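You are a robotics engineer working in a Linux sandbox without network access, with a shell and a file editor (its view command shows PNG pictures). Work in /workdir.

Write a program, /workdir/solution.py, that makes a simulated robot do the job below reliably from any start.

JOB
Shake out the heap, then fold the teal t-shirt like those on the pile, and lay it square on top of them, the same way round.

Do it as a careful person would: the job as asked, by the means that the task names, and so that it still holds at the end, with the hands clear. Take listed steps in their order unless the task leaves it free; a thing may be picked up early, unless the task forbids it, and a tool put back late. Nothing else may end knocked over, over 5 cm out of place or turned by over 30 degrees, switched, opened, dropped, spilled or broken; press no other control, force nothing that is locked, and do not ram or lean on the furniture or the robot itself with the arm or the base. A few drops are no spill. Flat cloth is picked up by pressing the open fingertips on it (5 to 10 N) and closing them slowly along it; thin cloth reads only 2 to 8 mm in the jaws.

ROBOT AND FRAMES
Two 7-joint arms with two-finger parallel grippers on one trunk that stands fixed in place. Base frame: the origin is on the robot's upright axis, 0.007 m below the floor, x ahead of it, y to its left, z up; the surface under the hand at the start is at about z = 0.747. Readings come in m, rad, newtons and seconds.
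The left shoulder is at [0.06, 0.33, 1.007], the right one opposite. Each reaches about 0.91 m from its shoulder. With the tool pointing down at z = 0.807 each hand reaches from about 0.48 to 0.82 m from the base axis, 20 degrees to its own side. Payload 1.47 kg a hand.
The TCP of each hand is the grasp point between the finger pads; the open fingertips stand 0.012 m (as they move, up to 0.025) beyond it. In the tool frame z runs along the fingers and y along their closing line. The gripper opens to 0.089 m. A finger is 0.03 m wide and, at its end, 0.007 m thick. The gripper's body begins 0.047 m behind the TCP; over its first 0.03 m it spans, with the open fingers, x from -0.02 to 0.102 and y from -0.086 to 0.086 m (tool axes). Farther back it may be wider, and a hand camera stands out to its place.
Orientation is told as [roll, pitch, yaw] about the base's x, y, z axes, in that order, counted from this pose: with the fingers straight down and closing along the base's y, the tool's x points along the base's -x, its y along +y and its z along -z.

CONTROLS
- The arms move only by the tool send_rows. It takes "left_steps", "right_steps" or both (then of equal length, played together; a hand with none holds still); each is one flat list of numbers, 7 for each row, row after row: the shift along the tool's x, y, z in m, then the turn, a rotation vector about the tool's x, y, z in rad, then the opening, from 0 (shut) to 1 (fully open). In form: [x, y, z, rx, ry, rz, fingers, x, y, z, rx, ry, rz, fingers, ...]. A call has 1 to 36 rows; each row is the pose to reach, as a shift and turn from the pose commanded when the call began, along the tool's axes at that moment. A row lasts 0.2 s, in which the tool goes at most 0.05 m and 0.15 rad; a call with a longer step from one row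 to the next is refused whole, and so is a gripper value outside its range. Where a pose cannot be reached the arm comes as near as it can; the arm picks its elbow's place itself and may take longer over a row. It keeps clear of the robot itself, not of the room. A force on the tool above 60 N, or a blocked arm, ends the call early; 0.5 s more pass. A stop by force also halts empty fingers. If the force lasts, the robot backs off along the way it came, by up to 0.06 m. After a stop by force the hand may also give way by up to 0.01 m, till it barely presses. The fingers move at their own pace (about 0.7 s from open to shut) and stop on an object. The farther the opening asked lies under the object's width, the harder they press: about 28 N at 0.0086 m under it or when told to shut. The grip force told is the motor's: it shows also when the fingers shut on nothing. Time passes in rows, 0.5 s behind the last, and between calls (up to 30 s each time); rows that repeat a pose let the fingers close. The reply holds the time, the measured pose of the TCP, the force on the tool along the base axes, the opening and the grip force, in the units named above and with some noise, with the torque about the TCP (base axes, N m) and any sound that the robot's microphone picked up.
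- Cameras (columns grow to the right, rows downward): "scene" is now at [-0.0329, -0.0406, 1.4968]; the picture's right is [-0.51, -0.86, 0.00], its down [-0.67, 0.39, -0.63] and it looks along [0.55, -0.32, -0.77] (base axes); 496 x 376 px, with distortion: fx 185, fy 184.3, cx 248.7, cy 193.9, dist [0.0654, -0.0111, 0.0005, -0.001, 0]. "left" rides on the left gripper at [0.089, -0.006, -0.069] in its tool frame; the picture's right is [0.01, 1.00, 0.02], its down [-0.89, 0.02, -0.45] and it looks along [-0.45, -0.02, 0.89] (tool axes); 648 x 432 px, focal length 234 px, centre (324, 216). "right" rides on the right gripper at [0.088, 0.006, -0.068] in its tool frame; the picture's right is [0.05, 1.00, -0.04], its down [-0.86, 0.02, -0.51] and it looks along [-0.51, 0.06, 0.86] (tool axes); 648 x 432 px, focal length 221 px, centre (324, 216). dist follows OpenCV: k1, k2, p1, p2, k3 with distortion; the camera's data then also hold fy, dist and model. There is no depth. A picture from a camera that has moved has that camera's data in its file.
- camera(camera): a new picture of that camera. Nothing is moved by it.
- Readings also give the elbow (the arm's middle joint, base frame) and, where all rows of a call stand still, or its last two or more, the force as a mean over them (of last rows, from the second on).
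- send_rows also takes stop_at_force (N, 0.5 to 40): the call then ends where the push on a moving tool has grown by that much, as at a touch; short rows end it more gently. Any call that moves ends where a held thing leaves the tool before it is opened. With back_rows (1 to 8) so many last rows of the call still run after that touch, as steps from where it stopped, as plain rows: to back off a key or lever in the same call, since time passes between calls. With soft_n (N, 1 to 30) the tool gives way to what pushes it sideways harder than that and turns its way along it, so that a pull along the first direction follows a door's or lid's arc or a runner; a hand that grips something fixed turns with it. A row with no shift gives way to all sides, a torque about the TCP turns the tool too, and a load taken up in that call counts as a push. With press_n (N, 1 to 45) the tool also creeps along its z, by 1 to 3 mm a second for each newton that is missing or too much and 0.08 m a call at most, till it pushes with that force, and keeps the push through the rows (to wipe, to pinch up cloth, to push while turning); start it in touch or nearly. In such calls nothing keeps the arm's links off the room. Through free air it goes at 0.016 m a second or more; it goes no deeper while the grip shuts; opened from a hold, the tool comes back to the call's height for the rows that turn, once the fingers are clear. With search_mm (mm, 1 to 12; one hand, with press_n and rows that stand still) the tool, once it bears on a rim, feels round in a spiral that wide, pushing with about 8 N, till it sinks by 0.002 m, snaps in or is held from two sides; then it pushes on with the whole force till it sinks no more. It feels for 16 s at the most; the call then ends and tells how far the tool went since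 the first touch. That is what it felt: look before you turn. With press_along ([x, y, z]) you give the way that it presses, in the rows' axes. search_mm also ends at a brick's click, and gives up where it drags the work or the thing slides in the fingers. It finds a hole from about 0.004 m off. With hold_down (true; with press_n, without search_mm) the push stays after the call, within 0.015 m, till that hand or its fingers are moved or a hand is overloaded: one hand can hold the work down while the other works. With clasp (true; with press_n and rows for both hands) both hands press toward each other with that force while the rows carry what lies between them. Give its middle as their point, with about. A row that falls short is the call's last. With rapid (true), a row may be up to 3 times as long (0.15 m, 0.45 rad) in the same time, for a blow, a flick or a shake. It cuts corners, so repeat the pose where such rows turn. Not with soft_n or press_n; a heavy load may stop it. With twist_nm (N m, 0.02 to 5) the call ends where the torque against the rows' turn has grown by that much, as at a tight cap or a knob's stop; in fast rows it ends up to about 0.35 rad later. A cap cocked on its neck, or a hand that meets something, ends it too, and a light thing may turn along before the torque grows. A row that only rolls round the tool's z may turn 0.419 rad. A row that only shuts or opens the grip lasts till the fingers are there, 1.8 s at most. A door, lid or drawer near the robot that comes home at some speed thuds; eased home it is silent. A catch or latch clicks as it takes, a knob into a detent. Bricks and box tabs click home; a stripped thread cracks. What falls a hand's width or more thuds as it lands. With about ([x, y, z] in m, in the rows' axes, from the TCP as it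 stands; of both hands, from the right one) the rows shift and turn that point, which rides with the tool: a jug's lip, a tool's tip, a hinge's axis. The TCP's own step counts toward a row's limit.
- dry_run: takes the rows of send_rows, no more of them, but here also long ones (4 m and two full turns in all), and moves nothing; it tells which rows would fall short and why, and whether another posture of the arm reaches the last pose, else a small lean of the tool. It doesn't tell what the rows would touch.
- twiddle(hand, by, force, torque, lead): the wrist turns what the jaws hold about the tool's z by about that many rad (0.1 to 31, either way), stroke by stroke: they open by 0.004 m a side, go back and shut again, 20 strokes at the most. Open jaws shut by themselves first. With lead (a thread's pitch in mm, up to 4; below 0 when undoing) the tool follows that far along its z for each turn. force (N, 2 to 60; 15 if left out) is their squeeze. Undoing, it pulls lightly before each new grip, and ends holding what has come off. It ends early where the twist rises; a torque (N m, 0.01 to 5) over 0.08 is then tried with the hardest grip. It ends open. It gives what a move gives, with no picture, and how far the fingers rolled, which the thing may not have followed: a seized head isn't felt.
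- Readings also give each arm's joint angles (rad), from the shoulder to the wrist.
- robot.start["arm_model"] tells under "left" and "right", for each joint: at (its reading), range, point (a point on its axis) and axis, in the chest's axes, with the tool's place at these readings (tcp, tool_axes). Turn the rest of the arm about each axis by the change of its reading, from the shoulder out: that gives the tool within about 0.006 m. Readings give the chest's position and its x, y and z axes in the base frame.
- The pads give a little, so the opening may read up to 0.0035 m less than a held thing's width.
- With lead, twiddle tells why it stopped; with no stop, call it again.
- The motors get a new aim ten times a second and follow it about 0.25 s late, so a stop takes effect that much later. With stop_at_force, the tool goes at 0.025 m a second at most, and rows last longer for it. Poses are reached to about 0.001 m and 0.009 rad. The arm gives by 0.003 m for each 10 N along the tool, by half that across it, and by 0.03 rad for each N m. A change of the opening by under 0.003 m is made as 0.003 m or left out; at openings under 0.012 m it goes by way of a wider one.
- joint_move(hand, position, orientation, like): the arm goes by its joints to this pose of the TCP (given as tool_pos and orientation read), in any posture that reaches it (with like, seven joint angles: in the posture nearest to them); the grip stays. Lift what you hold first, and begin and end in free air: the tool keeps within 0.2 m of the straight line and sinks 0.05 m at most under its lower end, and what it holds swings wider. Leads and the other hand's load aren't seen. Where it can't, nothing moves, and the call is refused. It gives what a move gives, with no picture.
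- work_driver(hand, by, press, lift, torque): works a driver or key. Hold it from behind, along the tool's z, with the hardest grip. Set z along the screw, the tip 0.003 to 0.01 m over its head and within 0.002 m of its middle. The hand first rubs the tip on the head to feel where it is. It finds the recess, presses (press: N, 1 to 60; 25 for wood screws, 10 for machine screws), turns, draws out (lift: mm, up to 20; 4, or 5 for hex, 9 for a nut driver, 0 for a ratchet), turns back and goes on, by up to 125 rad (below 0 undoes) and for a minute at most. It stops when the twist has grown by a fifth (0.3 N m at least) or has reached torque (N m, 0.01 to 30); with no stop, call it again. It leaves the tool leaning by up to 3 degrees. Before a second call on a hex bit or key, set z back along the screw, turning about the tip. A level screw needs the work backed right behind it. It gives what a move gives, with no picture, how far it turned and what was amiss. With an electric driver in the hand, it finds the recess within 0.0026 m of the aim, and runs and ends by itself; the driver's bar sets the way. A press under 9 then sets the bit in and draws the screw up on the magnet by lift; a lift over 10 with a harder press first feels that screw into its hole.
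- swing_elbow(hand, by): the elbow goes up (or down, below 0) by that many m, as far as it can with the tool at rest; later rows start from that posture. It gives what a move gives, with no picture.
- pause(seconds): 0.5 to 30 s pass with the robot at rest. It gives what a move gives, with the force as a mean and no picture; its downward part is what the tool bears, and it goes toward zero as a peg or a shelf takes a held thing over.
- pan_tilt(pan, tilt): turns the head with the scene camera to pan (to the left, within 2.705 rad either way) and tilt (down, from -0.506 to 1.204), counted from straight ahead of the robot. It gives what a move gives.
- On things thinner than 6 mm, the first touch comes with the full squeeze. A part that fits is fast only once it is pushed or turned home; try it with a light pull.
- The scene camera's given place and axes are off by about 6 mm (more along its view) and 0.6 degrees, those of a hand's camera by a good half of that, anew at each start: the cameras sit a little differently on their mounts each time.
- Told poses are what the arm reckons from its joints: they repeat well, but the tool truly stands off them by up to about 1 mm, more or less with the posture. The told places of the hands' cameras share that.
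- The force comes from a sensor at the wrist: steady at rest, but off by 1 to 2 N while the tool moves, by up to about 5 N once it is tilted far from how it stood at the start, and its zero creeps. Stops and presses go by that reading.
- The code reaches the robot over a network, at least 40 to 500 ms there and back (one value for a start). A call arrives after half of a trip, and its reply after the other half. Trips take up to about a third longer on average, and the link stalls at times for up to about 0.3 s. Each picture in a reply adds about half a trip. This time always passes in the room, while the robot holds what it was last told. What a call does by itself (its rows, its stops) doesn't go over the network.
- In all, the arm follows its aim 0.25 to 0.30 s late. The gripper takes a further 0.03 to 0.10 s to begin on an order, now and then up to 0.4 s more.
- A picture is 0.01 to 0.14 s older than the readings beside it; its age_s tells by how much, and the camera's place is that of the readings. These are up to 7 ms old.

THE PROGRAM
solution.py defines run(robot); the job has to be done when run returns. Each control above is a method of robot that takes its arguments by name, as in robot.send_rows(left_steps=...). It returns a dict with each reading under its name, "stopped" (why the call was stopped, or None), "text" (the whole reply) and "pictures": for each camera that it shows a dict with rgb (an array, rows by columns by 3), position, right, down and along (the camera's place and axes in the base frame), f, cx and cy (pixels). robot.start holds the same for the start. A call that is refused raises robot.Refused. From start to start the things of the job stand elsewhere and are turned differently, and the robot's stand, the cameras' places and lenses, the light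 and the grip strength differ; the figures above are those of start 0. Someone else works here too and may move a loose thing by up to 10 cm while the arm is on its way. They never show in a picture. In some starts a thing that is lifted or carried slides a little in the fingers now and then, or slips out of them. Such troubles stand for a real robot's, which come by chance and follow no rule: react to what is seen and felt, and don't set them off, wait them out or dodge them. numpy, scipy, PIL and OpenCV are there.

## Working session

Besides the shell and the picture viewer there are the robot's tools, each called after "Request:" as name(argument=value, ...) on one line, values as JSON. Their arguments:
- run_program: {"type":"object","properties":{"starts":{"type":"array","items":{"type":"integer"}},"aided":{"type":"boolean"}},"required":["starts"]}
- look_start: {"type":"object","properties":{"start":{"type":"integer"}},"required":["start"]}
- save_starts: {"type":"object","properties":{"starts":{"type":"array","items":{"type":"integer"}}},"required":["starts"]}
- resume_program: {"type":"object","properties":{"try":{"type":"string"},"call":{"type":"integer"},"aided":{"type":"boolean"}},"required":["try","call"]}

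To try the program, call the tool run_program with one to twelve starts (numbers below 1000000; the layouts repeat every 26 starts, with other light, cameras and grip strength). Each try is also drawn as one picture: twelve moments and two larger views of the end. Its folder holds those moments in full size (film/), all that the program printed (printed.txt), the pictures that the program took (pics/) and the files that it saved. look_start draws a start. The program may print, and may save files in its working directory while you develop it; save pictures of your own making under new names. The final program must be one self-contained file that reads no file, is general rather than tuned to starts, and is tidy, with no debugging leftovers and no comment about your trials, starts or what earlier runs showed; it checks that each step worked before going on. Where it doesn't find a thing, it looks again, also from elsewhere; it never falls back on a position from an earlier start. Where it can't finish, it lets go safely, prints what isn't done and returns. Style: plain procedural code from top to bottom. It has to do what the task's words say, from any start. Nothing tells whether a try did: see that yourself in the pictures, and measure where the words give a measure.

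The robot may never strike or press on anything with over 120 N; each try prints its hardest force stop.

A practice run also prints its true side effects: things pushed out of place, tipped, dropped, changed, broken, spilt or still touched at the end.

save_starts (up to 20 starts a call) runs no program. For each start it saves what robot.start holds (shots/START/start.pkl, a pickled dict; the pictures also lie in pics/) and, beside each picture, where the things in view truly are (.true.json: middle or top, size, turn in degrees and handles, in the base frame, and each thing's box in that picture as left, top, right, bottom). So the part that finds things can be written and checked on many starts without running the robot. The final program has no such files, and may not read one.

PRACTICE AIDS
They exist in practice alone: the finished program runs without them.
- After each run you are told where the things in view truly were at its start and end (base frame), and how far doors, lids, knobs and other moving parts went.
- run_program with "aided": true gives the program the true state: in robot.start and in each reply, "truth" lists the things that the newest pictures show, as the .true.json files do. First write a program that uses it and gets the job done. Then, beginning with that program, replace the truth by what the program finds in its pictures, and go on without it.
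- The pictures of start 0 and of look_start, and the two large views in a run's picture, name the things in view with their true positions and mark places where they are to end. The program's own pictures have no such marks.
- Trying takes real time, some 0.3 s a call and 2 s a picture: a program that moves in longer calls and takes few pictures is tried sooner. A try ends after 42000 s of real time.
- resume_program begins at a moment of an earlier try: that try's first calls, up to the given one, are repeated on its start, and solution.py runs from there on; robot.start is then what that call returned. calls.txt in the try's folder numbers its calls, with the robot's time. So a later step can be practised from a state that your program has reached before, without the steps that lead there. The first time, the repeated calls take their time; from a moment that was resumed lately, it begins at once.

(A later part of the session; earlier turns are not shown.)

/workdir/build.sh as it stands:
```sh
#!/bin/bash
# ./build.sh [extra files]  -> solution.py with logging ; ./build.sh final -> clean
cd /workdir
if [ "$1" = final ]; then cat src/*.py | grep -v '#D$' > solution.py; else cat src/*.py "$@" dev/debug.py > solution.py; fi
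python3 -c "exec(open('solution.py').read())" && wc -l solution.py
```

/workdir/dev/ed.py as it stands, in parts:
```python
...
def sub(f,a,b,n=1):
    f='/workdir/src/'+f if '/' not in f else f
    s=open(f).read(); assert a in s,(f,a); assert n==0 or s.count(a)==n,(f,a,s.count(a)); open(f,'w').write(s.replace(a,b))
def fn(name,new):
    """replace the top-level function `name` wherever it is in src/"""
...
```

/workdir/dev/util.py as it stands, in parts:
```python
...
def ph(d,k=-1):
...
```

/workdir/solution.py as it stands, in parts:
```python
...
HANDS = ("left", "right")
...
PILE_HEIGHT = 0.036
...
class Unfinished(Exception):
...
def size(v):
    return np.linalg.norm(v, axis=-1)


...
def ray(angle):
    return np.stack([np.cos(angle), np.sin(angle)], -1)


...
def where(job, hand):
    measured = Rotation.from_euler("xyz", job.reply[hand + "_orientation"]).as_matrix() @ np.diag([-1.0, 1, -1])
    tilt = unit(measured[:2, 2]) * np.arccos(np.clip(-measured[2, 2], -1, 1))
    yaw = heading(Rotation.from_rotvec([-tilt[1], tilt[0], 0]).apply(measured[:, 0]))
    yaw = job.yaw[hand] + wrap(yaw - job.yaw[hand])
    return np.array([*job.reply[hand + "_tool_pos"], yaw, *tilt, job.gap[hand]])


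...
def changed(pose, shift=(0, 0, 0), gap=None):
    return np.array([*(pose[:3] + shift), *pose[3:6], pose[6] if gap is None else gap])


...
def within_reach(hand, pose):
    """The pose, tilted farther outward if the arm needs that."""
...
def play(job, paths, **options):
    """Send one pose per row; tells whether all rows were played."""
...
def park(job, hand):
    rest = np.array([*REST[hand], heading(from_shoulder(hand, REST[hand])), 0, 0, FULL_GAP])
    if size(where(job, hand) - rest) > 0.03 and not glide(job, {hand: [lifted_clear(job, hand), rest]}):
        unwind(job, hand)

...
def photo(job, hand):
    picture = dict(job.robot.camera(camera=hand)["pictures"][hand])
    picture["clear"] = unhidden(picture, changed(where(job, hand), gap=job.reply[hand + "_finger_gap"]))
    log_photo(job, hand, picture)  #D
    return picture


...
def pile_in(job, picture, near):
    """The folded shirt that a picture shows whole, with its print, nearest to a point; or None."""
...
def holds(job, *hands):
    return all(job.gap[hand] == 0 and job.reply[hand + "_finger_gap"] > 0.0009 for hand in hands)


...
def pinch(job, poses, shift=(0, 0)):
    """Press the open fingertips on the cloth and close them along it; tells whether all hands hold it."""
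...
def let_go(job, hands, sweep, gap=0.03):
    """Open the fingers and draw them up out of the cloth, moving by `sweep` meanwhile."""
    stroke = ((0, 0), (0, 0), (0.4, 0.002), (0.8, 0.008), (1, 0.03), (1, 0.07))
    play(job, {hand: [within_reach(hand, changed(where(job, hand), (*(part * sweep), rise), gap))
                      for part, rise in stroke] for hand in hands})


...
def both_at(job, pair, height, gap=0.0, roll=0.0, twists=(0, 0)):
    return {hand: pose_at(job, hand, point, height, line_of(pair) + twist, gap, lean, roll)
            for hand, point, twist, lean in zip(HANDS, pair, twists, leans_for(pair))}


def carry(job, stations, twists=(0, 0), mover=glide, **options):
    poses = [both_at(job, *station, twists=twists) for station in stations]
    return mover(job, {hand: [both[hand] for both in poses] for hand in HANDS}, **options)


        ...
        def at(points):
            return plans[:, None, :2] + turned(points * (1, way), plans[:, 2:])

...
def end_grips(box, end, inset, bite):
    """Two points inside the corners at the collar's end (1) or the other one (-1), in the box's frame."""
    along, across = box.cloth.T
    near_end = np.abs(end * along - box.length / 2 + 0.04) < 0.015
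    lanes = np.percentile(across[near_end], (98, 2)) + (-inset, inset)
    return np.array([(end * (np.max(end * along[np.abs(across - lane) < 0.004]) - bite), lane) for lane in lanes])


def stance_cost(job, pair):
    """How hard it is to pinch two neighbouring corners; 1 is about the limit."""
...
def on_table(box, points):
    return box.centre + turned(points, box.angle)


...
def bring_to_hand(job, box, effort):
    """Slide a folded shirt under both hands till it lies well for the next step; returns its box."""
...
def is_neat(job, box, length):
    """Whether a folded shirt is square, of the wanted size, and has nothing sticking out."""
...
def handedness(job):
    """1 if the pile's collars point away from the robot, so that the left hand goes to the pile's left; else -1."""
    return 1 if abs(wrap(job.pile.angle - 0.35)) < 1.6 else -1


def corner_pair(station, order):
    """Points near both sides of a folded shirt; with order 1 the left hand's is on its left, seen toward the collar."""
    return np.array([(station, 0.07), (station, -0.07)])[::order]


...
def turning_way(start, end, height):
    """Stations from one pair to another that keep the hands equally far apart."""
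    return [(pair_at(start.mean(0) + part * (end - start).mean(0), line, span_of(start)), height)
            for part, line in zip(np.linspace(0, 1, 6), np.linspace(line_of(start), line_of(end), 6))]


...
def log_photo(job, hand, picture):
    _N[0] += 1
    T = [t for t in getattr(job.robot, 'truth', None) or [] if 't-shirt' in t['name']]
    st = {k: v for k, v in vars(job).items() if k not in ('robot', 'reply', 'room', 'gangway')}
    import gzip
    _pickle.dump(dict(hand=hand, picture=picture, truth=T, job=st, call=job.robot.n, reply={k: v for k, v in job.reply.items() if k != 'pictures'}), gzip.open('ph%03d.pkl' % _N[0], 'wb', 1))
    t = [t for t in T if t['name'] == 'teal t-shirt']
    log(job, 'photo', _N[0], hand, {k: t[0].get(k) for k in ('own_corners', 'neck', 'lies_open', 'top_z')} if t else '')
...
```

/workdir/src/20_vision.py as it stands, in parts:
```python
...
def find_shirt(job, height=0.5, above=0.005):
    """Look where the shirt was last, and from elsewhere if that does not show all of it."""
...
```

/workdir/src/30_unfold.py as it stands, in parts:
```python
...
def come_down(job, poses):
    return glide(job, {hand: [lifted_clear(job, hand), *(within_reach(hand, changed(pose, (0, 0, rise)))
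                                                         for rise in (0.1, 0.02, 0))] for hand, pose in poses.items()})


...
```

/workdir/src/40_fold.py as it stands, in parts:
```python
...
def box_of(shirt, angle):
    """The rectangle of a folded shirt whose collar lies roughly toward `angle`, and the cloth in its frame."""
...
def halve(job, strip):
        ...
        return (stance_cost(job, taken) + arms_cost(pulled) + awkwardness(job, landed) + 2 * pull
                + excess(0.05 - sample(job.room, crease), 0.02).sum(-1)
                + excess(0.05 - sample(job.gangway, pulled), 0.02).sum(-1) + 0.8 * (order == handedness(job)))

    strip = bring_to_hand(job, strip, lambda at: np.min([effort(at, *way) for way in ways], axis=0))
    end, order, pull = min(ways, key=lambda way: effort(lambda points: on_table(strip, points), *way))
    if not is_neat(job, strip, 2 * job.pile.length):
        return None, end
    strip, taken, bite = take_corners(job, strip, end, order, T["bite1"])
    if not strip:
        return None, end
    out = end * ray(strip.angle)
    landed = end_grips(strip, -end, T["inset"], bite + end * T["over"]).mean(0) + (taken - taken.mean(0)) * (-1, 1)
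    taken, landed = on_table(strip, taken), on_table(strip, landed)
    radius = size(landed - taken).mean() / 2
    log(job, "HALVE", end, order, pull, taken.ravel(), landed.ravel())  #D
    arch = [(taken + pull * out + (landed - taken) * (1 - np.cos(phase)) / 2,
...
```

```bash
cd /workdir; for f in dev/debug.py dev/res.py dev/x_final.py dev/xx.py dev/e6.py dev/fin.py dev/raw.py dev/seq.py dev/ed.py dev/lg.sh dev/util.py; do echo "### $f"; cat $f; done; ls runs; nproc
```

```text
### dev/debug.py

import time as _time, pickle as _pickle, traceback as _tb
_T0 = _time.time()
_N = [0]
np.set_printoptions(precision=3, suppress=True, linewidth=200)
def log(job, *a):
    with open('log.txt', 'a') as f:
        print('[%d %.0f/%.0f]' % (getattr(job.robot, 'n', 0), job.reply.get('t', 0), _time.time() - _T0), *a, file=f)
def log_move(job, paths, options):
    r = job.reply
    s = ' '.join('%s %s F%s g%.1f:%.0f' % (h[0], where(job, h)[:6], r[h + '_ft_force'], 1000 * r[h + '_finger_gap'], r[h + '_grasp_force']) for h in paths)
    extra = [l for l in r['text'].split('\n') if not l.startswith(('t:', 'left_', 'right_', 'chest', 'head', 'left joints', 'right joints'))]
    log(job, ' mv', s, options or '', ('!! %s %s' % (r['stopped'], extra)) if r['stopped'] or extra else '')
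def log_photo(job, hand, picture):
    _N[0] += 1
    T = [t for t in getattr(job.robot, 'truth', None) or [] if 't-shirt' in t['name']]
    st = {k: v for k, v in vars(job).items() if k not in ('robot', 'reply', 'room', 'gangway')}
    import gzip
    _pickle.dump(dict(hand=hand, picture=picture, truth=T, job=st, call=job.robot.n, reply={k: v for k, v in job.reply.items() if k != 'pictures'}), gzip.open('ph%03d.pkl' % _N[0], 'wb', 1))
    t = [t for t in T if t['name'] == 'teal t-shirt']
    log(job, 'photo', _N[0], hand, {k: t[0].get(k) for k in ('own_corners', 'neck', 'lies_open', 'top_z')} if t else '')
def log_map(job, name, colours, masks=(), points=(), lines=()):
    im = colours.clip(0, 255).astype('u1').copy()
    cols = [(255, 255, 0), (255, 0, 255), (0, 255, 0), (255, 128, 0), (255, 255, 255)]
    for m, c in zip(masks, cols):
        cv2.drawContours(im, cv2.findContours(m.astype('u1'), cv2.RETR_LIST, cv2.CHAIN_APPROX_NONE)[0], -1, c, 1)
    for l in lines:
        cv2.polylines(im, [np.rint(to_cells(l)).astype('i4')], False, (255, 255, 255), 1)
    for k, p in enumerate(points):
        cv2.circle(im, tuple(int(v) for v in np.rint(to_cells(p[:2]))), 3, [(255, 0, 0), (0, 0, 255), (0, 255, 0), (255, 0, 255)][k % 4], -1)
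    im = im.transpose(1, 0, 2)[::-1, ::-1, ::-1]
    _N.append(0)
    cv2.imwrite('m%03d_%02d_%s.jpg' % (_N[0], len(_N), name), im, [cv2.IMWRITE_JPEG_QUALITY, 92])
class _Wrap:
    def __init__(s, r, n=0):
        s.r = r; s.n = n; s.start = r.start; s.Refused = r.Refused; s.truth = r.start.get('truth')
    def __getattr__(s, k):
        def f(**kw):
            out = getattr(s.r, k)(**kw)
            s.n += 1
            if k == 'camera': s.truth = out.get('truth')
            return out
        return f
_run = run
def run(robot):
    try:
        _run(_Wrap(robot))
    except Exception:
        open('log.txt', 'a').write(_tb.format_exc())
        print(_tb.format_exc()[-400:])
### dev/res.py

def resumed(robot, run, k):
    import gzip, pickle
    P = pickle.load(gzip.open('/workdir/runs/%s/ph%03d.pkl' % (run, k)))
    job = SimpleNamespace(**P['job']); job.robot = robot; job.reply = robot.start if 'right_tool_pos' in robot.start else P['reply']
    free = job.free & ~job.pile.mask
    job.room = depth_in(free) - distance_to(free)
    job.gangway = distance_to(job.top & ~free) - depth_in(job.top & ~free)
    if not hasattr(job, 'rounds'):
        job.rounds = 0; job.random = np.random.default_rng(0); job.pile.print_at = job.pile.centre - 0.055 * ray(job.pile.angle)
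    return job

def snap(job, cam='scene'):
    log_photo(job, 'scene', job.robot.camera(camera=cam)["pictures"][cam])
### dev/x_final.py

def run(robot):
    job = resumed(robot, '007_start1', 17)
    T.update(X)
    shirt = shirt_in(job, photo(job, 'right'))
    packet, face = halve(job, box_of(shirt, -np.pi / 2))
    if packet and stack(job, packet, face):
        print(lies_on_pile(job))

def side_look(job):
    glide(job, {'right': [pose_at(job, 'right', job.pile.centre - 0.26 * left_of(ray(job.pile.angle)) + 0.02 * ray(job.pile.angle), 0.05, job.pile.angle + np.pi / 2, 0.089, 0.9)]})
    photo(job, 'right')
### dev/xx.py
X = dict(bite1=0.024, inset=0.014, release2=rel_long, roll=0.07)
### dev/e6.py

def tip_pose(hand, tip, yaw, gap, lean=0.0, roll=0.0):
    a, b = [v.ravel() for v in np.meshgrid(lean + np.arange(-1, 1.01, .04), roll + np.arange(-1, 1.01, .04))]
    toward = a[:, None] * ray(yaw) + b[:, None] * left_of(ray(yaw))
    tilt = np.linalg.norm(toward, axis=1)
    along = np.column_stack([toward * np.sinc(tilt / np.pi)[:, None], -np.cos(tilt)])
    tcp = np.asarray(tip) - 0.025 * along + np.outer(0.012 * np.abs(np.sin(a)) + (0.006 + gap / 2) * np.abs(np.sin(b)), [0, 0, 1])
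    wrist = tcp - HAND_LENGTH * along - SHOULDER[hand]
    axial = (wrist * along).sum(-1)
    spare = WRIST_REACH - np.hypot(axial, np.sqrt((wrist ** 2).sum(-1) - axial ** 2) - WRIST_OFFSET)
    k = np.argmin((a - lean) ** 2 + 4 * (b - roll) ** 2 + 300 * np.maximum(0.014 - spare, 0))
    return np.array([*tcp[k], yaw, *(-left_of(toward[k])), gap])

def pair_at(job, middle, line, span, height, gap=0.0, roll=0.0):
    return {h: tip_pose(h, [*(middle + s * span / 2 * ray(line)), job.table + height], line, gap, l, roll) for h, s, l in zip(HANDS, (-1, 1), (0.25, -0.1))}

def move2(job, stations, mover=glide, **options):
    poses = [pair_at(job, *s) for s in stations]
    return mover(job, {h: [p[h] for p in poses] for h in HANDS}, **options)

def slide(job, point, yaw, target, turn, force=4, gap=0.07):
    down = tip_pose('right', [*point, job.table + 0.014], yaw, gap)
    glide(job, {'right': [changed(down, (0, 0, 0.1)), down]})
    n = int(max(np.linalg.norm(target - point) / 0.015, abs(turn) / 0.08)) + 1
    play(job, {'right': [down] * 4 + [tip_pose('right', [*(point + k * (target - point)), job.table + 0.014], yaw + k * turn, gap) for k in np.linspace(0, 1, n)]}, press_n=force)
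    glide(job, {'right': [changed(where(job, 'right'), (0, 0, 0.08))]})

def box_of(shirt, along):
    edge = outline(shirt.mask)
    angle = heading(along)
    angle += wrap(np.radians(cv2.minAreaRect(edge.astype(np.float32))[2]) - angle, np.pi / 2)
    along = ray(angle)
    local = turned(edge, -angle)
    low, high = np.percentile(local[:, 0], [4, 99])
    ends = []
    for sel in (local[:, 0] < low + 0.06, local[:, 0] > high - 0.08):
        ends.append(np.percentile(local[sel, 1], [6, 94]))
    return along, low, high, ends

def pinch2(job, edge_mid, out, line, span, bite, gap, shift=0.5, h=0.008, force=7, roll=0.0):
    def st(g, z):
        return (edge_mid + (gap / 2 - bite - (gap - g) * shift) * out, line, span, z, g, roll * -np.sign(out @ left_of(ray(line))))
    s = st(gap, 0.15)
    move2(job, [(s[0], line, span + 0.1, 0.18, gap), st(gap, 0.08), st(gap, 0.03), st(gap, h)])
    move2(job, [st(g, h) for g in (gap, gap, gap, *np.linspace(gap, 0, int(gap / 0.007) + 1), 0)], play, press_n=force)

def half2(job, shirt, along, drag, bite=0.03, arch=0.9):
    along, low, high, ends = box_of(shirt, along)
    across = left_of(along)
    line = -np.pi / 2 + wrap(heading(across) + np.pi / 2)
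    hem = low * along + ends[0].mean() * across
    top = (high - 0.02) * along + ends[1].mean() * across
    span = np.ptp(ends[0]) - 0.04
    log(job, 'strip', high - low, np.ptp(ends, axis=1), heading(along))
    pinch2(job, hem, -along, line, span, bite, 0.04)
    a, b = hem + (bite - drag) * along, top - (bite + drag) * along
    r = np.linalg.norm(b - a) / 2
    route = [(a + (b - a) * (1 - np.cos(p)) / 2, line, span, 0.006 + 0.014 * p / np.pi + arch * r * np.sin(p)) for p in np.linspace(0, np.pi, 9)[1:]]
    move2(job, [(hem + (bite + .01) * along, line, span, 0.06)] + route[1:4]); snap(job); photo(job, 'right')
    move2(job, route[4:]); snap(job)
    let_go(job, dict.fromkeys(HANDS, 0.04 * along))
    park(job, 'left')
    return along

def transfer2(job, shirt, along, bite=0.05, gap=0.055, roll=0.07):
    along, low, high, ends = box_of(shirt, along)
    across = left_of(along)
    line = -np.pi / 2 + wrap(heading(across) + np.pi / 2)
    top = high * along + ends[1].mean() * across
    span = np.ptp(ends[1]) - 0.04
    log(job, 'packet', high - low, np.ptp(ends, axis=1), heading(along))
    pinch2(job, top, along, line, span, bite, gap, roll=roll); snap(job)
    hang = high - low - bite
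    toward, line2 = ray(job.pile.angle), job.pile.angle - np.pi / 2
    end = job.pile.centre + ((high - low) / 2 - bite) * toward
    here = top - bite * along
    P = PILE_HEIGHT
    move2(job, [(here - 0.2 * hang * along, line, span, 0.6 * hang), (here - 0.8 * hang * along, line, span, P + hang + 0.05)]); snap(job)
    move2(job, [(end - (hang + 0.02) * toward, line2, span, P + hang + 0.05)]); snap(job)
    move2(job, [(end - back * toward, line2, span, P + rise) for back, rise in ((hang, hang), (0.6 * hang, 0.72 * hang), (0.2 * hang, 0.35 * hang), (0, 0.015))], step=0.03); snap(job)
    let_go(job, dict.fromkeys(HANDS, 0.05 * toward), 0.035)
    park(job, 'left')
    look(job, job.pile.centre, 0.4); snap(job)

def slide2(job, middle, line, span, target, turn, force=4, gap=0.06):
    move2(job, [(middle, line, span, 0.15, gap), (middle, line, span, 0.04, gap), (middle, line, span, 0.01, gap)])
    n = int((np.linalg.norm(target - middle) + abs(turn) * span / 2) / 0.018) + 2
    move2(job, [(middle + k * (target - middle), line + k * turn, span + 0.006 * min(1, 4 * k), 0.01, gap) for k in (0, 0, 0, *np.linspace(0, 1, n))], play, press_n=force)
    glide(job, {h: [changed(where(job, h), (0, 0, 0.08))] for h in HANDS})
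    park(job, 'left')
### dev/fin.py
# fin.py run... : packet, final top view, last raw picture
from t_fit import *
rows=[]
for d in sys.argv[1:]:
    txt=open(f'runs/{d}/log.txt').read()
    ks=[int(re.findall(r'photo (\d+) right',txt[:m.start()])[-1]) for m in re.finditer('NEAT',txt)][-2:]
    ks.append(int(re.findall(r'photo (\d+) right',txt[:txt.rindex('PILE')])[-1]) if 'PILE' in txt else -1)
    for k in ks:
        job,p,T=ph(d,k); c=T['centre']; h=.25 if k==ks[0] else .15; rows.append(cv2.resize(ortho(p,c[2],c[0]-h,c[0]+h,c[1]-h,c[1]+h,h/190),(380,380)))
        print(d,k,'thick %.3f'%(T['top_z']-job.table),'neck',turned(np.array(T['neck'][:2])-job.pile.centre,-job.pile.angle),turned(np.array(T['corners'])[:,:2]-job.pile.centre,-job.pile.angle).ravel() if k==ks[-1] else '')
    rows.append(cv2.resize(ph(d,-1)[1]['rgb'][0:300,174:474],(380,380),interpolation=cv2.INTER_CUBIC))
montage(rows,4,'view/a.png')
### dev/raw.py
from util import *
d=sys.argv[1]; a,b,n=map(int,sys.argv[2:5])
montage([cv2.resize(ph(d,k)[1]['rgb'][130:330,210:430],None,fx=1.4,fy=1.4,interpolation=cv2.INTER_CUBIC) for k in range(a,b+1)],n,'view/a.png',list(range(a,b+1)))
### dev/seq.py
# seq.py scale ncol half run:first:last ...   ortho crops of the hand photos, centred on the true shirt
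from t_fit import *
sc=float(sys.argv[1]); n=int(sys.argv[2]); half=float(sys.argv[3])
ims=[];L=[]
for a in sys.argv[4:]:
    d,*r=a.split(':'); fs=sorted(glob.glob(f'runs/{d}/ph*.pkl'))
    ks=[int(f[-7:-4]) for f in fs]
    if len(r)==2: ks=[k for k in ks if int(r[0])<=k<=int(r[1])] if int(r[0])>0 else ks[int(r[0]):]
    elif len(r)==1: ks=[int(k) if int(k)>0 else ks[int(k)] for k in r[0].split(',')]
    for k in ks:
        P=pickle.load(gzip.open(f'runs/{d}/ph{k:03d}.pkl')); p=P['picture']; job=SimpleNamespace(**P['job'])
        T=[t for t in P['truth'] if t['name']=='teal t-shirt']
        N=int(2*half/0.002*sc)
        if P['hand']=='scene':
            c=proj(p,T[0]['centre'] if T else P['reply']['right_tool_pos'])[0].astype(int); h=int(half*330)
            im=cv2.resize(np.pad(p['rgb'],((h,h),(h,h),(0,0)))[c[1]:c[1]+2*h,c[0]:c[0]+2*h],(N,N),interpolation=cv2.INTER_CUBIC)
        else:
            c=T[0]['centre'] if T else p['position']
            im=ortho(p,job.table+.01,c[0]-half,c[0]+half,c[1]-half,c[1]+half,0.002/sc)
            if T and os.environ.get('MARK'):
                for q,col in zip(T[0]['own_corners']+[T[0]['neck']],[(255,0,0)]*2+[(255,255,0)]*2+[(255,255,255)]):
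                    cv2.circle(im,(int((c[1]+half-q[1])/.002*sc),int((c[0]+half-q[0])/.002*sc)),3,col,1)
        ims.append(im);L.append(d.split('start')[1]+' #%d'%k)
montage(ims,n,'view/a.png',L)
### dev/ed.py
import re
def sub(f,a,b,n=1):
    f='/workdir/src/'+f if '/' not in f else f
    s=open(f).read(); assert a in s,(f,a); assert n==0 or s.count(a)==n,(f,a,s.count(a)); open(f,'w').write(s.replace(a,b))
def fn(name,new):
    """replace the top-level function `name` wherever it is in src/"""
    import glob
    for f in sorted(glob.glob('/workdir/src/*.py')):
        s=open(f).read()
        m=re.search(r'^def %s\(.*?(?=^\S|\Z)'%name,s+'',re.S|re.M)
        if m:
            old=m.group(0); tail=old[len(old.rstrip('\n')):]
            open(f,'w').write(s.replace(old,new.strip('\n')+tail if new.strip() else '')); return
    raise KeyError(name)
### dev/lg.sh
#!/bin/bash
grep -v " photo " /workdir/runs/$1/log.txt | sed -E 's/\[ ?(-?[0-9.]+) +(-?[0-9.]+) +(-?[0-9.]+) +(-?[0-9.]+) +-?[0-9.]+ +-?[0-9.]+ *\]/\1 \2 \3 y\4/g; s/([0-9]\.[0-9]{3})[0-9]+/\1/g; s/array//g' | cut -c1-${2:-150}
### dev/util.py
import numpy as np, cv2, pickle, json, glob
def proj(p,P):
    d=np.asarray(P,float)-p['position']
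    z=d@p['along']; x=d@p['right']/z; y=d@p['down']/z
    if 'dist' in p:
        k1,k2,p1,p2,k3=p['dist'][:5]; r2=x*x+y*y; g=1+k1*r2+k2*r2*r2+k3*r2**3
        x,y=x*g+2*p1*x*y+p2*(r2+2*x*x), y*g+p1*(r2+2*y*y)+2*p2*x*y
    return np.stack([p['cx']+p['f']*x,p['cy']+p.get('fy',p['f'])*y],-1),z
def ortho(p,z,x0=0.15,x1=0.95,y0=-0.9,y1=0.4,res=0.002):
    X,Y=np.meshgrid(np.arange(x1,x0,-res),np.arange(y1,y0,-res),indexing='ij')
    uv,d=proj(p,np.stack([X,Y,X*0+z],-1)); uv[d<0]=-1
    return cv2.remap(p['rgb'],uv[...,0].astype('f4'),uv[...,1].astype('f4'),cv2.INTER_LINEAR)
def loadpic(f):
    p=json.load(open(f.replace('.png','.json')))
    p={k:(np.array(v) if isinstance(v,list) else v) for k,v in p.items()}
    p['rgb']=cv2.imread(f)[...,::-1].copy(); return p
def montage(ims,n,f=None,labels=None):
    h=max(i.shape[0] for i in ims); w=max(i.shape[1] for i in ims)
    m=np.zeros((h*((len(ims)+n-1)//n),w*n,3),'u1')
    for k,i in enumerate(ims):
        if i.ndim==2: i=np.dstack([i]*3)
        m[k//n*h:k//n*h+i.shape[0],k%n*w:k%n*w+i.shape[1]]=i
        if labels: cv2.putText(m,str(labels[k]),(k%n*w+4,k//n*h+16),0,0.5,(255,255,0),1)
    if f: cv2.imwrite(f,m[...,::-1])
    return m
import gzip,re,os,sys,time
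from types import SimpleNamespace
def src():
    return ''.join(l for f in sorted(glob.glob('/workdir/src/*.py')) for l in open(f) if not l.rstrip().endswith('#D'))
def ph(d,k=-1):
    f=sorted(glob.glob(f'/workdir/runs/{d}/ph*.pkl'))[k] if k<0 else f'/workdir/runs/{d}/ph{k:03d}.pkl'
    P=pickle.load(gzip.open(f)); job=SimpleNamespace(**P['job']); job.reply=P['reply']
    if hasattr(job,'pile'):
        free=job.free&~job.pile.mask
        job.room=(cv2.distanceTransform(free.astype('u1'),2,5)-cv2.distanceTransform((~free).astype('u1'),2,5))*.002
        ob=job.top&~free; job.gangway=(cv2.distanceTransform((~ob).astype('u1'),2,5)-cv2.distanceTransform(ob.astype('u1'),2,5))*.002
    T=[t for t in P['truth'] if t['name']=='teal t-shirt']
    return job,P['picture'],(T[0] if T else None)
np.set_printoptions(precision=3,suppress=True,linewidth=200)
002_start1
003_start0
004_start0
004_start1
004_start2
004_start4
004_start8
004_start9
005_start10
005_start11
005_start12
005_start26
005_start27
005_start28
005_start3
005_start34
005_start4
005_start5
005_start6
005_start7
006_start0
006_start1
006_start10
006_start12
006_start2
006_start3
006_start4
006_start5
006_start6
006_start7
006_start8
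006_start9
007_start0
007_start1
007_start10
007_start12
007_start2
007_start3
007_start4
007_start5
007_start6
007_start7
007_start8
007_start9
008_start1
009_start0
010_start1
011_start1
012_start1
013_start1
014_start1
015_start1
016_start1
017_start1
018_start1
2
```

View /workdir/start0/pics/000_scene.png

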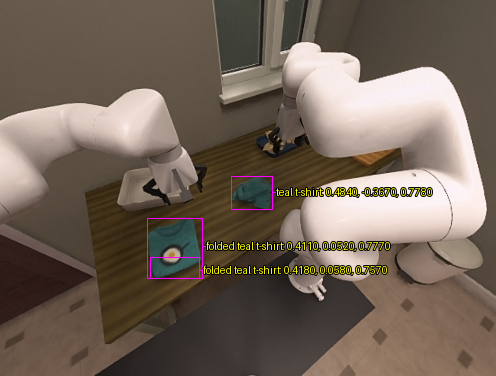

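```bash
cd /workdir; ls runs/012_start1/; python3 dev/seq.py 1.6 5 0.2 012_start1; grep -v " mv " runs/012_start1/log.txt | cut -c1-260 | tail -8
```

```text
calls.txt
film
film.png
log.txt
ph001.pkl
ph002.pkl
ph003.pkl
ph004.pkl
ph005.pkl
ph006.pkl
ph007.pkl
ph008.pkl
ph009.pkl
ph010.pkl
ph011.pkl
ph012.pkl
pics
printed.txt
solution.py
[18 341/193] photo 6 right {'own_corners': [[0.304, -0.288, 0.776], [0.366, -0.367, 0.758], [0.357, -0.282, 0.753], [0.39, -0.319, 0.771]], 'neck': [0.289, -0.328, 0.75], 'lies_open': 0.28, 'top_z': 0.789}
[18 341/193] packet 0.2325935358548866 [0.188 0.194] -2.7828220777311103
[21 349/248] photo 7 scene {'own_corners': [[0.316, -0.288, 0.77], [0.371, -0.366, 0.756], [0.363, -0.285, 0.753], [0.393, -0.321, 0.771]], 'neck': [0.307, -0.323, 0.761], 'lies_open': 0.25, 'top_z': 0.79}
[23 352/292] photo 8 scene {'own_corners': [[0.456, -0.231, 1.029], [0.497, -0.317, 0.992], [0.449, -0.254, 0.953], [0.5, -0.279, 0.927]], 'neck': [0.449, -0.267, 1.018], 'lies_open': 0.1, 'top_z': 1.03}
[25 355/328] photo 9 scene {'own_corners': [[0.391, -0.004, 1.035], [0.474, -0.048, 0.993], [0.395, -0.028, 0.957], [0.45, -0.017, 0.928]], 'neck': [0.409, -0.035, 1.024], 'lies_open': 0.09, 'top_z': 1.035}
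[27 359/410] photo 10 scene {'own_corners': [[0.504, 0.166, 0.817], [0.58, 0.103, 0.787], [0.492, 0.108, 0.805], [0.515, 0.065, 0.794]], 'neck': [0.526, 0.138, 0.812], 'lies_open': 0.24, 'top_z': 0.829}
[31 368/445] photo 11 right {'own_corners': [[0.515, 0.185, 0.815], [0.579, 0.101, 0.796], [0.489, 0.106, 0.805], [0.513, 0.063, 0.794]], 'neck': [0.535, 0.164, 0.81], 'lies_open': 0.27, 'top_z': 0.827}
[32 368/446] photo 12 scene {'own_corners': [[0.515, 0.185, 0.815], [0.579, 0.101, 0.796], [0.489, 0.106, 0.805], [0.513, 0.063, 0.794]], 'neck': [0.535, 0.164, 0.81], 'lies_open': 0.27, 'top_z': 0.827}
```

View /workdir/view/a.png

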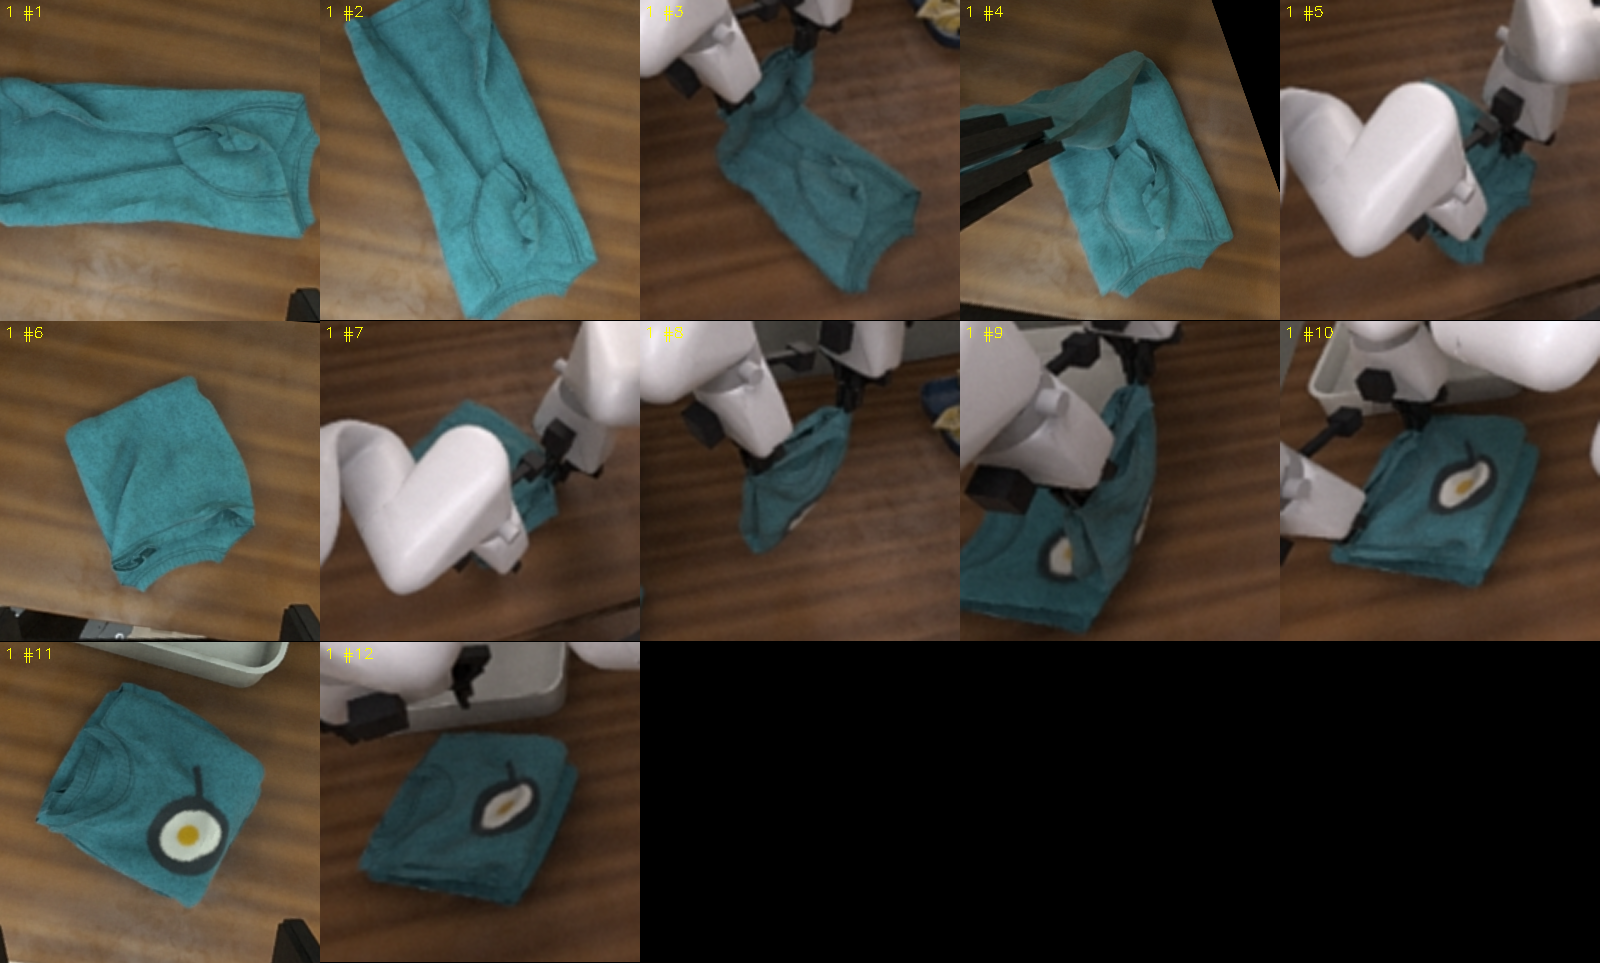

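```bash
cd /workdir; cat > /tmp/e.py <<'EOF'
import sys; sys.path.insert(0,'dev')
from ed import *
fn('stack','''
def stack(job, packet, face):
    """Lift the packet by the corners of its fold and trail it onto the pile, face up."""
    order, end = face * handedness(job), T["end2"]
    packet = bring_to_hand(job, packet, lambda at: stance_cost(job, at(corner_pair(end * 0.09, order))))
    if not is_neat(job, packet, job.pile.length + 0.008):
        return False
    packet, grips, _ = T["take2"](job, packet, end, order, T["bite2"])
    if not packet:
        return False
    out, hang = end * ray(packet.angle), packet.length / 2 + end * grips[:, 0].mean()
    taken = on_table(packet, grips)

    def over_pile(back, height):
        ahead = (packet.length - job.pile.length) / 4 - end * back
        return on_table(job.pile, grips * (1, face) + (ahead, 0)), PILE_HEIGHT + height

    across = turning_way(taken - 0.8 * hang * out, *over_pile(hang + 0.07, hang + 0.06))
    if not (carry(job, [(taken - 0.2 * hang * out, 0.6 * hang), *across]) and holds(job, *HANDS)):
        return False
    snap(job)  #D
    pile = pile_in(job, photo(job, "right"), job.pile.centre)
    if pile and size(pile.centre - job.pile.centre) > 0.01 and abs(pile.length - job.pile.length) < 0.012:
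        job.pile = pile
    way = (*T["way"], (0, T["land2"] / hang))
    if not (carry(job, [over_pile(back * hang, rise * hang) for back, rise in way], step=0.03) and holds(job, *HANDS)):
        return False
    snap(job)  #D
    T["release2"](job, end * ray(job.pile.angle))
    park(job, "left")
    return True
''')
EOF
python3 /tmp/e.py
cat > dev/variant.py <<'EOF'

def rel_brush(job, out): let_go(job, HANDS, 0.04 * out)
def rel_reverse(job, out, gap=0.045):
    st = [(p * gap / 2, 0, p * gap) for p in (0.3, 0.6, 1, 1)] + [(gap / 2, z, gap) for z in (0.01, 0.035, 0.07)]
    play(job, {h: [within_reach(h, changed(where(job, h), (*(s * out), z), g)) for s, z, g in st] for h in HANDS})
def rel_long(job, out, gap=0.03, far=0.065):
    st = [(0.008, 0, 0.016), (0.015, 0, gap), (0.015, 0, gap)] + [(s, 0, gap) for s in np.linspace(0.015, far, 5)[1:]] + [(far + 0.005, z, gap) for z in (0.01, 0.035, 0.07)]
    play(job, {h: [within_reach(h, changed(where(job, h), (*(s * out), z), g)) for s, z, g in st] for h in HANDS})
def take_ridge(job, box, end, order, bite):
    out, gap = end * ray(box.angle), T["gap2"]
    grips = end_grips(box, end, T["inset"], bite)[::order]
    if pinch(job, both_at(job, on_table(box, grips), 0.012, gap)):
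        return box, grips - (end * gap / 2, 0), bite
    return None, None, None
def snap(job, cam='scene'):
    log_photo(job, 'scene', job.robot.camera(camera=cam)["pictures"][cam])
T = dict(more=0.015, inset=0.02, roll=0.05, ends=(1, -1), pulls=(0, 0.08, 0.15), bite1=0.032, over=0.01, land1=0.014, arch=0.92, release1=rel_long,
         end2=-1, take2=take_corners, bite2=0.03, land2=0.02, release2=rel_long, way=((1.3, 0.85), (0.9, 0.8), (0.55, 0.68), (0.25, 0.38), (0.1, 0.19)))
EOF
cat > dev/xx.py <<'EOF'
import os
X = [dict(ends=(-1,)),
     dict(ends=(-1,), end2=1, take2=take_ridge, bite2=0.036, gap2=0.05, way=((1.15, 1.2), (1.03, 1.03), (0.6, 0.72), (0.2, 0.35))),
     ][int(os.path.basename(os.getcwd())[:3]) - 19]
EOF
sed -i 's/^python3 -c .*/python3 -m py_compile solution.py \&\& wc -l solution.py/' build.sh; grep -h "^X =" runs/016_start1/solution.py runs/017_start1/solution.py; ./build.sh dev/variant.py dev/res.py dev/x_final.py dev/xx.py
```

```text
X = dict(ends=(-1,), pulls=(0,), bite1=0.032, bite2=0.035, inset=0.02, land1=0.014, land2=0.016, release1=rel_long, release2=rel_long, arch=0.92, roll=0.07)
X = dict(ends=(1,), pulls=(0.08,), bite1=0.03, bite2=0.035, inset=0.016, over=0.0, land1=0.014, land2=0.016, release1=rel_long, release2=rel_long, arch=0.92, roll=0.07)
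1353 solution.py
```

Request:
resume_program(try="007_start1", call=92, aided=true)

```text
start 1: the program ran to its end; ended at 371 s after 25 calls; force stops 0; side effects: none; picture: runs/019_start1/film.png
truly, at the start (base frame, m): teal t-shirt middle [0.458, -0.329, 0.783], its own corners (two of the hem, then the upper outer ends) [[0.451, -0.254, 0.749], [0.445, -0.296, 0.749], [0.455, -0.374, 0.749], [0.514, -0.23, 0.749]], the middle of its top edge [0.512, -0.347, 0.749], 20% lying open; folded teal t-shirt middle [0.511, 0.082, 0.778]; folded teal t-shirt middle [0.509, 0.09, 0.758]
truly, at the end (base frame, m): teal t-shirt middle [0.521, 0.101, 0.794], its own corners (two of the hem, then the upper outer ends) [[0.49, 0.242, 0.75], [0.662, 0.089, 0.769], [0.513, 0.149, 0.804], [0.536, 0.148, 0.792]], the middle of its top edge [0.572, 0.188, 0.775], 33% lying open; folded teal t-shirt middle [0.509, 0.078, 0.776]; folded teal t-shirt middle [0.508, 0.089, 0.757]; white basket middle [0.793, 0.061, 0.778], turned -106.0 degrees
False
```

Request:
resume_program(try="007_start1", call=92, aided=true)

```text
start 1: the program ran to its end; ended at 369 s after 25 calls; force stops 0; side effects: none; picture: runs/020_start1/film.png
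truly, at the start (base frame, m): teal t-shirt middle [0.458, -0.329, 0.783], its own corners (two of the hem, then the upper outer ends) [[0.451, -0.254, 0.749], [0.445, -0.296, 0.749], [0.455, -0.374, 0.749], [0.514, -0.23, 0.749]], the middle of its top edge [0.512, -0.347, 0.749], 20% lying open; folded teal t-shirt middle [0.511, 0.082, 0.778]; folded teal t-shirt middle [0.509, 0.09, 0.758]
truly, at the end (base frame, m): teal t-shirt middle [0.499, 0.077, 0.805], its own corners (two of the hem, then the upper outer ends) [[0.497, 0.182, 0.832], [0.566, 0.098, 0.802], [0.484, 0.113, 0.812], [0.56, 0.041, 0.811]], the middle of its top edge [0.472, 0.145, 0.808], 25% lying open; folded teal t-shirt middle [0.511, 0.083, 0.776]; folded teal t-shirt middle [0.509, 0.09, 0.757]; white basket middle [0.793, 0.06, 0.778], turned -106.0 degrees
False
```

```bash
cd /workdir; python3 dev/seq.py 1.6 4 0.2 019_start1:3,4,6,7 020_start1:3,4,6,7; for r in 019 020; do grep " mv " runs/${r}_start1/log.txt | grep -o "g[0-9.]*:[0-9]*" | tr '\n' ' '; echo; done
```

```text
g50.0:0 g49.7:0 g50.4:1 g50.0:0 g50.0:0 g49.7:0 g87.8:0 g87.5:0 g47.2:0 g46.8:0 g3.6:22 g2.5:8 g3.6:22 g2.2:8 g29.9:0 g29.9:0 g87.1:0 g87.1:0 g44.3:0 g45.4:0 g4.0:9 g6.8:18 g3.2:7 g6.1:16 g3.2:7 g5.8:15 g29.5:0 g29.5:0 g88.9:0 g88.9:0 
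g50.0:0 g49.7:0 g50.4:1 g50.0:0 g50.0:0 g49.7:0 g87.8:0 g88.9:0 g47.2:0 g47.2:0 g3.6:22 g3.6:9 g3.2:22 g3.2:9 g29.5:0 g30.2:0 g87.1:0 g86.8:0 g50.0:1 g49.7:0 g9.4:21 g6.5:15 g8.3:19 g6.1:14 g8.3:19 g6.1:14 g29.9:0 g29.9:0 g88.9:0 g88.9:0 
```

View /workdir/view/a.png

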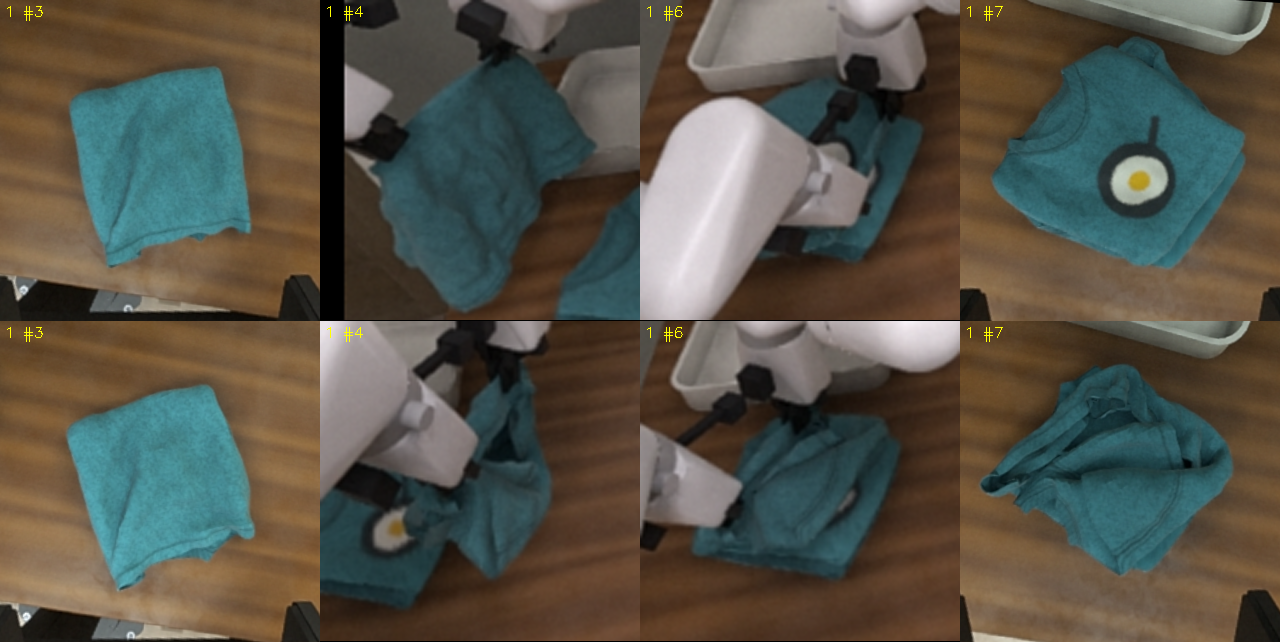

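```bash
cd /workdir; cat > /tmp/e.py <<'EOF'
import sys; sys.path.insert(0,'dev')
from ed import *
fn('pinch','''
def pinch(job, poses, shift=(0, 0), sink=0.0):
    """Press the open fingertips on the cloth and close them along it; tells whether all hands hold it."""
    parts = (0, 0, 0, *np.linspace(0, 1, 7), 1)
    if come_down(job, poses):
        play(job, {hand: [changed(pose, part * np.array([*shift, -sink]), (1 - part) * pose[6]) for part in parts]
                   for hand, pose in poses.items()}, press_n=7)
    return holds(job, *poses)
''')
fn('take_corners','''
def take_corners(job, box, end, order, bite, roll):
    """Pinch both corners of an end, farther in after each miss; returns the box and the grips in it, or None."""
    for bite in bite + np.array([0, 0.008, 0.016]):
        out, gap = end * ray(box.angle), bite + T["more"]
        grips = end_grips(box, end, T["inset"], bite)[::order]
        poses = both_at(job, on_table(box, grips) + out * gap / 2, 0.005, gap, -roll * order * end)
        if pinch(job, poses, -out * gap / 2, roll * gap / 2):
            return box, grips, bite
        rel_reverse(job, out)
        park(job, "left")
        box = box_of(find_shirt(job, 0.45, 0.008), box.angle)
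    return None, None, None
''')
sub('40_fold.py','order, T["bite1"])','order, T["bite1"], T["roll1"])')
sub('40_fold.py','T["take2"](job, packet, end, order, T["bite2"])','take_corners(job, packet, end, order, T["bite2"], T["roll2"])')
EOF
python3 /tmp/e.py
python3 - <<'EOF'
s=open('/workdir/dev/variant.py').read()
s=s[:s.index('T = dict')]+'''T = dict(more=0.015, inset=0.02, roll1=0.12, roll2=0.2, ends=(1, -1), pulls=(0, 0.08, 0.15), bite1=0.03, over=-0.005, land1=0.014, arch=0.92, release1=rel_long,
         end2=1, bite2=0.035, land2=0.02, release2=rel_long, way=((1.15, 1.2), (1.03, 1.03), (0.6, 0.72), (0.2, 0.35)))
'''
open('/workdir/dev/variant.py','w').write(s)
EOF
cat > dev/xx.py <<'EOF'
import os
X = [dict(ends=(-1,)),
     dict(ends=(-1,), roll1=0.25, roll2=0.4),
     ][int(os.path.basename(os.getcwd())[:3]) - 21]
EOF
./build.sh dev/variant.py dev/res.py dev/x_final.py dev/xx.py; for r in 012 016 017 020; do grep "'press_n': 7" runs/${r}_start1/log.txt | cut -c1-200; done; python3 -c "
import sys; sys.path.insert(0,'dev')
from util import *; print(ph('020_start1',1)[0].table)"
```

```text
1353 solution.py
[9 325/106]  mv l [ 0.624 -0.125  0.778 -1.171 -0.232 -0.101] F[0.6, 1.3, 5.5] g2.9:9 r [ 0.683 -0.261  0.778 -1.168  0.095  0.027] F[0.0, 0.7, 6.6] g2.9:9 {'press_n': 7} 
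[20 349/245]  mv l [ 0.307 -0.26   0.78  -1.21  -0.217 -0.157] F[-1.9, -0.1, 6.4] g5.8:16 r [ 0.365 -0.409  0.778 -1.213  0.119 -0.039] F[-2.0, 0.0, 6.8] g6.1:17 {'press_n': 7} 
[9 327/125]  mv l [ 0.666 -0.117  0.78  -1.386  0.013 -0.47 ] F[0.2, 1.3, 4.1] g3.2:9 r [ 0.692 -0.244  0.778 -1.388 -0.087  0.098] F[1.5, 1.1, 6.2] g2.2:6 {'press_n': 7} 
[16 351/269]  mv l [ 0.307 -0.217  0.783 -1.263  0.161 -0.268] F[-2.0, 0.9, 6.8] g4.7:22 r [ 0.353 -0.35   0.779 -1.261  0.011  0.194] F[-2.3, 0.3, 7.6] g7.9:16 {'press_n': 7} 
[9 327/132]  mv l [ 0.315 -0.225  0.778 -1.211  0.17  -0.26 ] F[-1.9, -0.2, 6.2] g6.1:3 r [ 0.363 -0.349  0.777 -1.217  0.031  0.117] F[-2.0, -0.2, 7.1] g7.6:3 {'press_n': 7} 
[16 351/297]  mv l [ 0.651 -0.142  0.783 -1.174  0.07  -0.337] F[0.9, 1.3, 6.0] g3.2:11 r [ 0.699 -0.258  0.778 -1.181 -0.097  0.077] F[1.2, 0.8, 5.8] g4.0:7 {'press_n': 7} 
[9 328/137]  mv l [ 0.668 -0.125  0.779 -1.362  0.037 -0.418] F[0.5, 1.5, 5.6] g3.6:22 r [ 0.693 -0.248  0.778 -1.366 -0.063  0.099] F[1.3, 1.1, 6.2] g3.6:9 {'press_n': 7} 
[16 352/305]  mv l [ 0.312 -0.229  0.784 -1.131  0.13  -0.275] F[-0.4, 1.0, 6.9] g9.4:21 r [ 0.37  -0.35   0.783 -1.137 -0.034  0.098] F[1.3, 1.1, 6.1] g6.5:15 {'press_n': 7} 
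0.7477760506159836
```

Request:
resume_program(try="007_start1", call=92, aided=true)

```text
start 1: the program ran to its end; ended at 387 s after 31 calls; force stops 0; side effects: none; picture: runs/021_start1/film.png
truly, at the start (base frame, m): teal t-shirt middle [0.458, -0.329, 0.783], its own corners (two of the hem, then the upper outer ends) [[0.451, -0.254, 0.749], [0.445, -0.296, 0.749], [0.455, -0.374, 0.749], [0.514, -0.23, 0.749]], the middle of its top edge [0.512, -0.347, 0.749], 20% lying open; folded teal t-shirt middle [0.511, 0.082, 0.778]; folded teal t-shirt middle [0.509, 0.09, 0.758]
truly, at the end (base frame, m): teal t-shirt middle [0.519, 0.068, 0.8], its own corners (two of the hem, then the upper outer ends) [[0.527, 0.172, 0.799], [0.597, 0.086, 0.79], [0.497, 0.106, 0.806], [0.513, 0.057, 0.792]], the middle of its top edge [0.544, 0.158, 0.795], 28% lying open; folded teal t-shirt middle [0.512, 0.082, 0.776]; folded teal t-shirt middle [0.509, 0.09, 0.757]; white basket middle [0.783, 0.062, 0.778], turned -107.0 degrees
True
```

Request:
resume_program(try="007_start1", call=92, aided=true)

```text
start 1: the program ran to its end; ended at 409 s after 39 calls; force stops 0; side effects: none; picture: runs/022_start1/film.png
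truly, at the start (base frame, m): teal t-shirt middle [0.458, -0.329, 0.783], its own corners (two of the hem, then the upper outer ends) [[0.451, -0.254, 0.749], [0.445, -0.296, 0.749], [0.455, -0.374, 0.749], [0.514, -0.23, 0.749]], the middle of its top edge [0.512, -0.347, 0.749], 20% lying open; folded teal t-shirt middle [0.511, 0.082, 0.778]; folded teal t-shirt middle [0.509, 0.09, 0.758]
truly, at the end (base frame, m): teal t-shirt middle [0.53, 0.052, 0.8], its own corners (two of the hem, then the upper outer ends) [[0.524, 0.187, 0.804], [0.587, 0.119, 0.802], [0.504, 0.068, 0.821], [0.514, 0.069, 0.797]], the middle of its top edge [0.581, 0.054, 0.812], 28% lying open; folded teal t-shirt middle [0.512, 0.082, 0.776]; folded teal t-shirt middle [0.509, 0.09, 0.757]; white basket middle [0.787, 0.076, 0.778], turned -110.0 degrees
False
```

```bash
cd /workdir; python3 dev/seq.py 1.6 4 0.2 021_start1:3,4,6,7 022_start1:3,4,6,7; for r in 021 022; do grep " mv " runs/${r}_start1/log.txt | grep -o "g[0-9].[0-9]:[0-9]*\|g1[0-9].[0-9]:[0-9]*" | tr '\n' ' '; echo; grep "'press_n': 7" runs/${r}_start1/log.txt | cut -c1-200; done
```

```text
g2.5:15 g3.2:22 g2.5:14 g2.9:22 g4.3:22 g7.9:20 g3.2:22 g6.8:18 g3.2:22 g6.8:18 
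[9 328/135]  mv l [ 0.67  -0.113  0.782 -1.375 -0.019 -0.548] F[0.3, 0.3, 4.7] g2.5:15 r [ 0.698 -0.248  0.778 -1.371 -0.137  0.081] F[0.9, 1.1, 7.2] g3.2:22 {'press_n': 7} 
[22 370/338]  mv l [ 0.329 -0.245  0.782 -1.393  0.251 -0.266] F[-2.2, 0.2, 7.4] g4.3:22 r [ 0.356 -0.379  0.781 -1.394  0.118  0.289] F[-2.2, 1.1, 7.5] g7.9:20 {'press_n': 7} 
g0.0:18 g2.9:22 g3.6:22 g4.7:22 g3.6:22 g4.3:22 g4.7:22 g8.6:20 g4.3:22 g8.3:20 g4.3:22 g8.3:20 
[9 328/136]  mv l [ 0.675 -0.095  0.794 -1.369 -0.076 -0.73 ] F[1.6, -0.3, 10.6] g0.0:18 r [ 0.7   -0.25   0.777 -1.374 -0.169 -0.008] F[1.3, 0.6, 6.5] g2.9:22 {'press_n': 7} 
[17 349/208]  mv l [ 0.666 -0.122  0.779 -1.389 -0.071 -0.726] F[0.7, 0.7, 7.7] g3.6:22 r [ 0.69  -0.251  0.777 -1.388 -0.175  0.076] F[1.9, 1.3, 8.8] g4.7:22 {'press_n': 7} 
[30 392/446]  mv l [ 0.311 -0.233  0.779 -1.263  0.474 -0.165] F[-1.7, 0.0, 5.8] g4.7:22 r [ 0.357 -0.361  0.783 -1.257  0.102  0.353] F[-2.3, 0.3, 8.9] g8.6:20 {'press_n': 7} 
```

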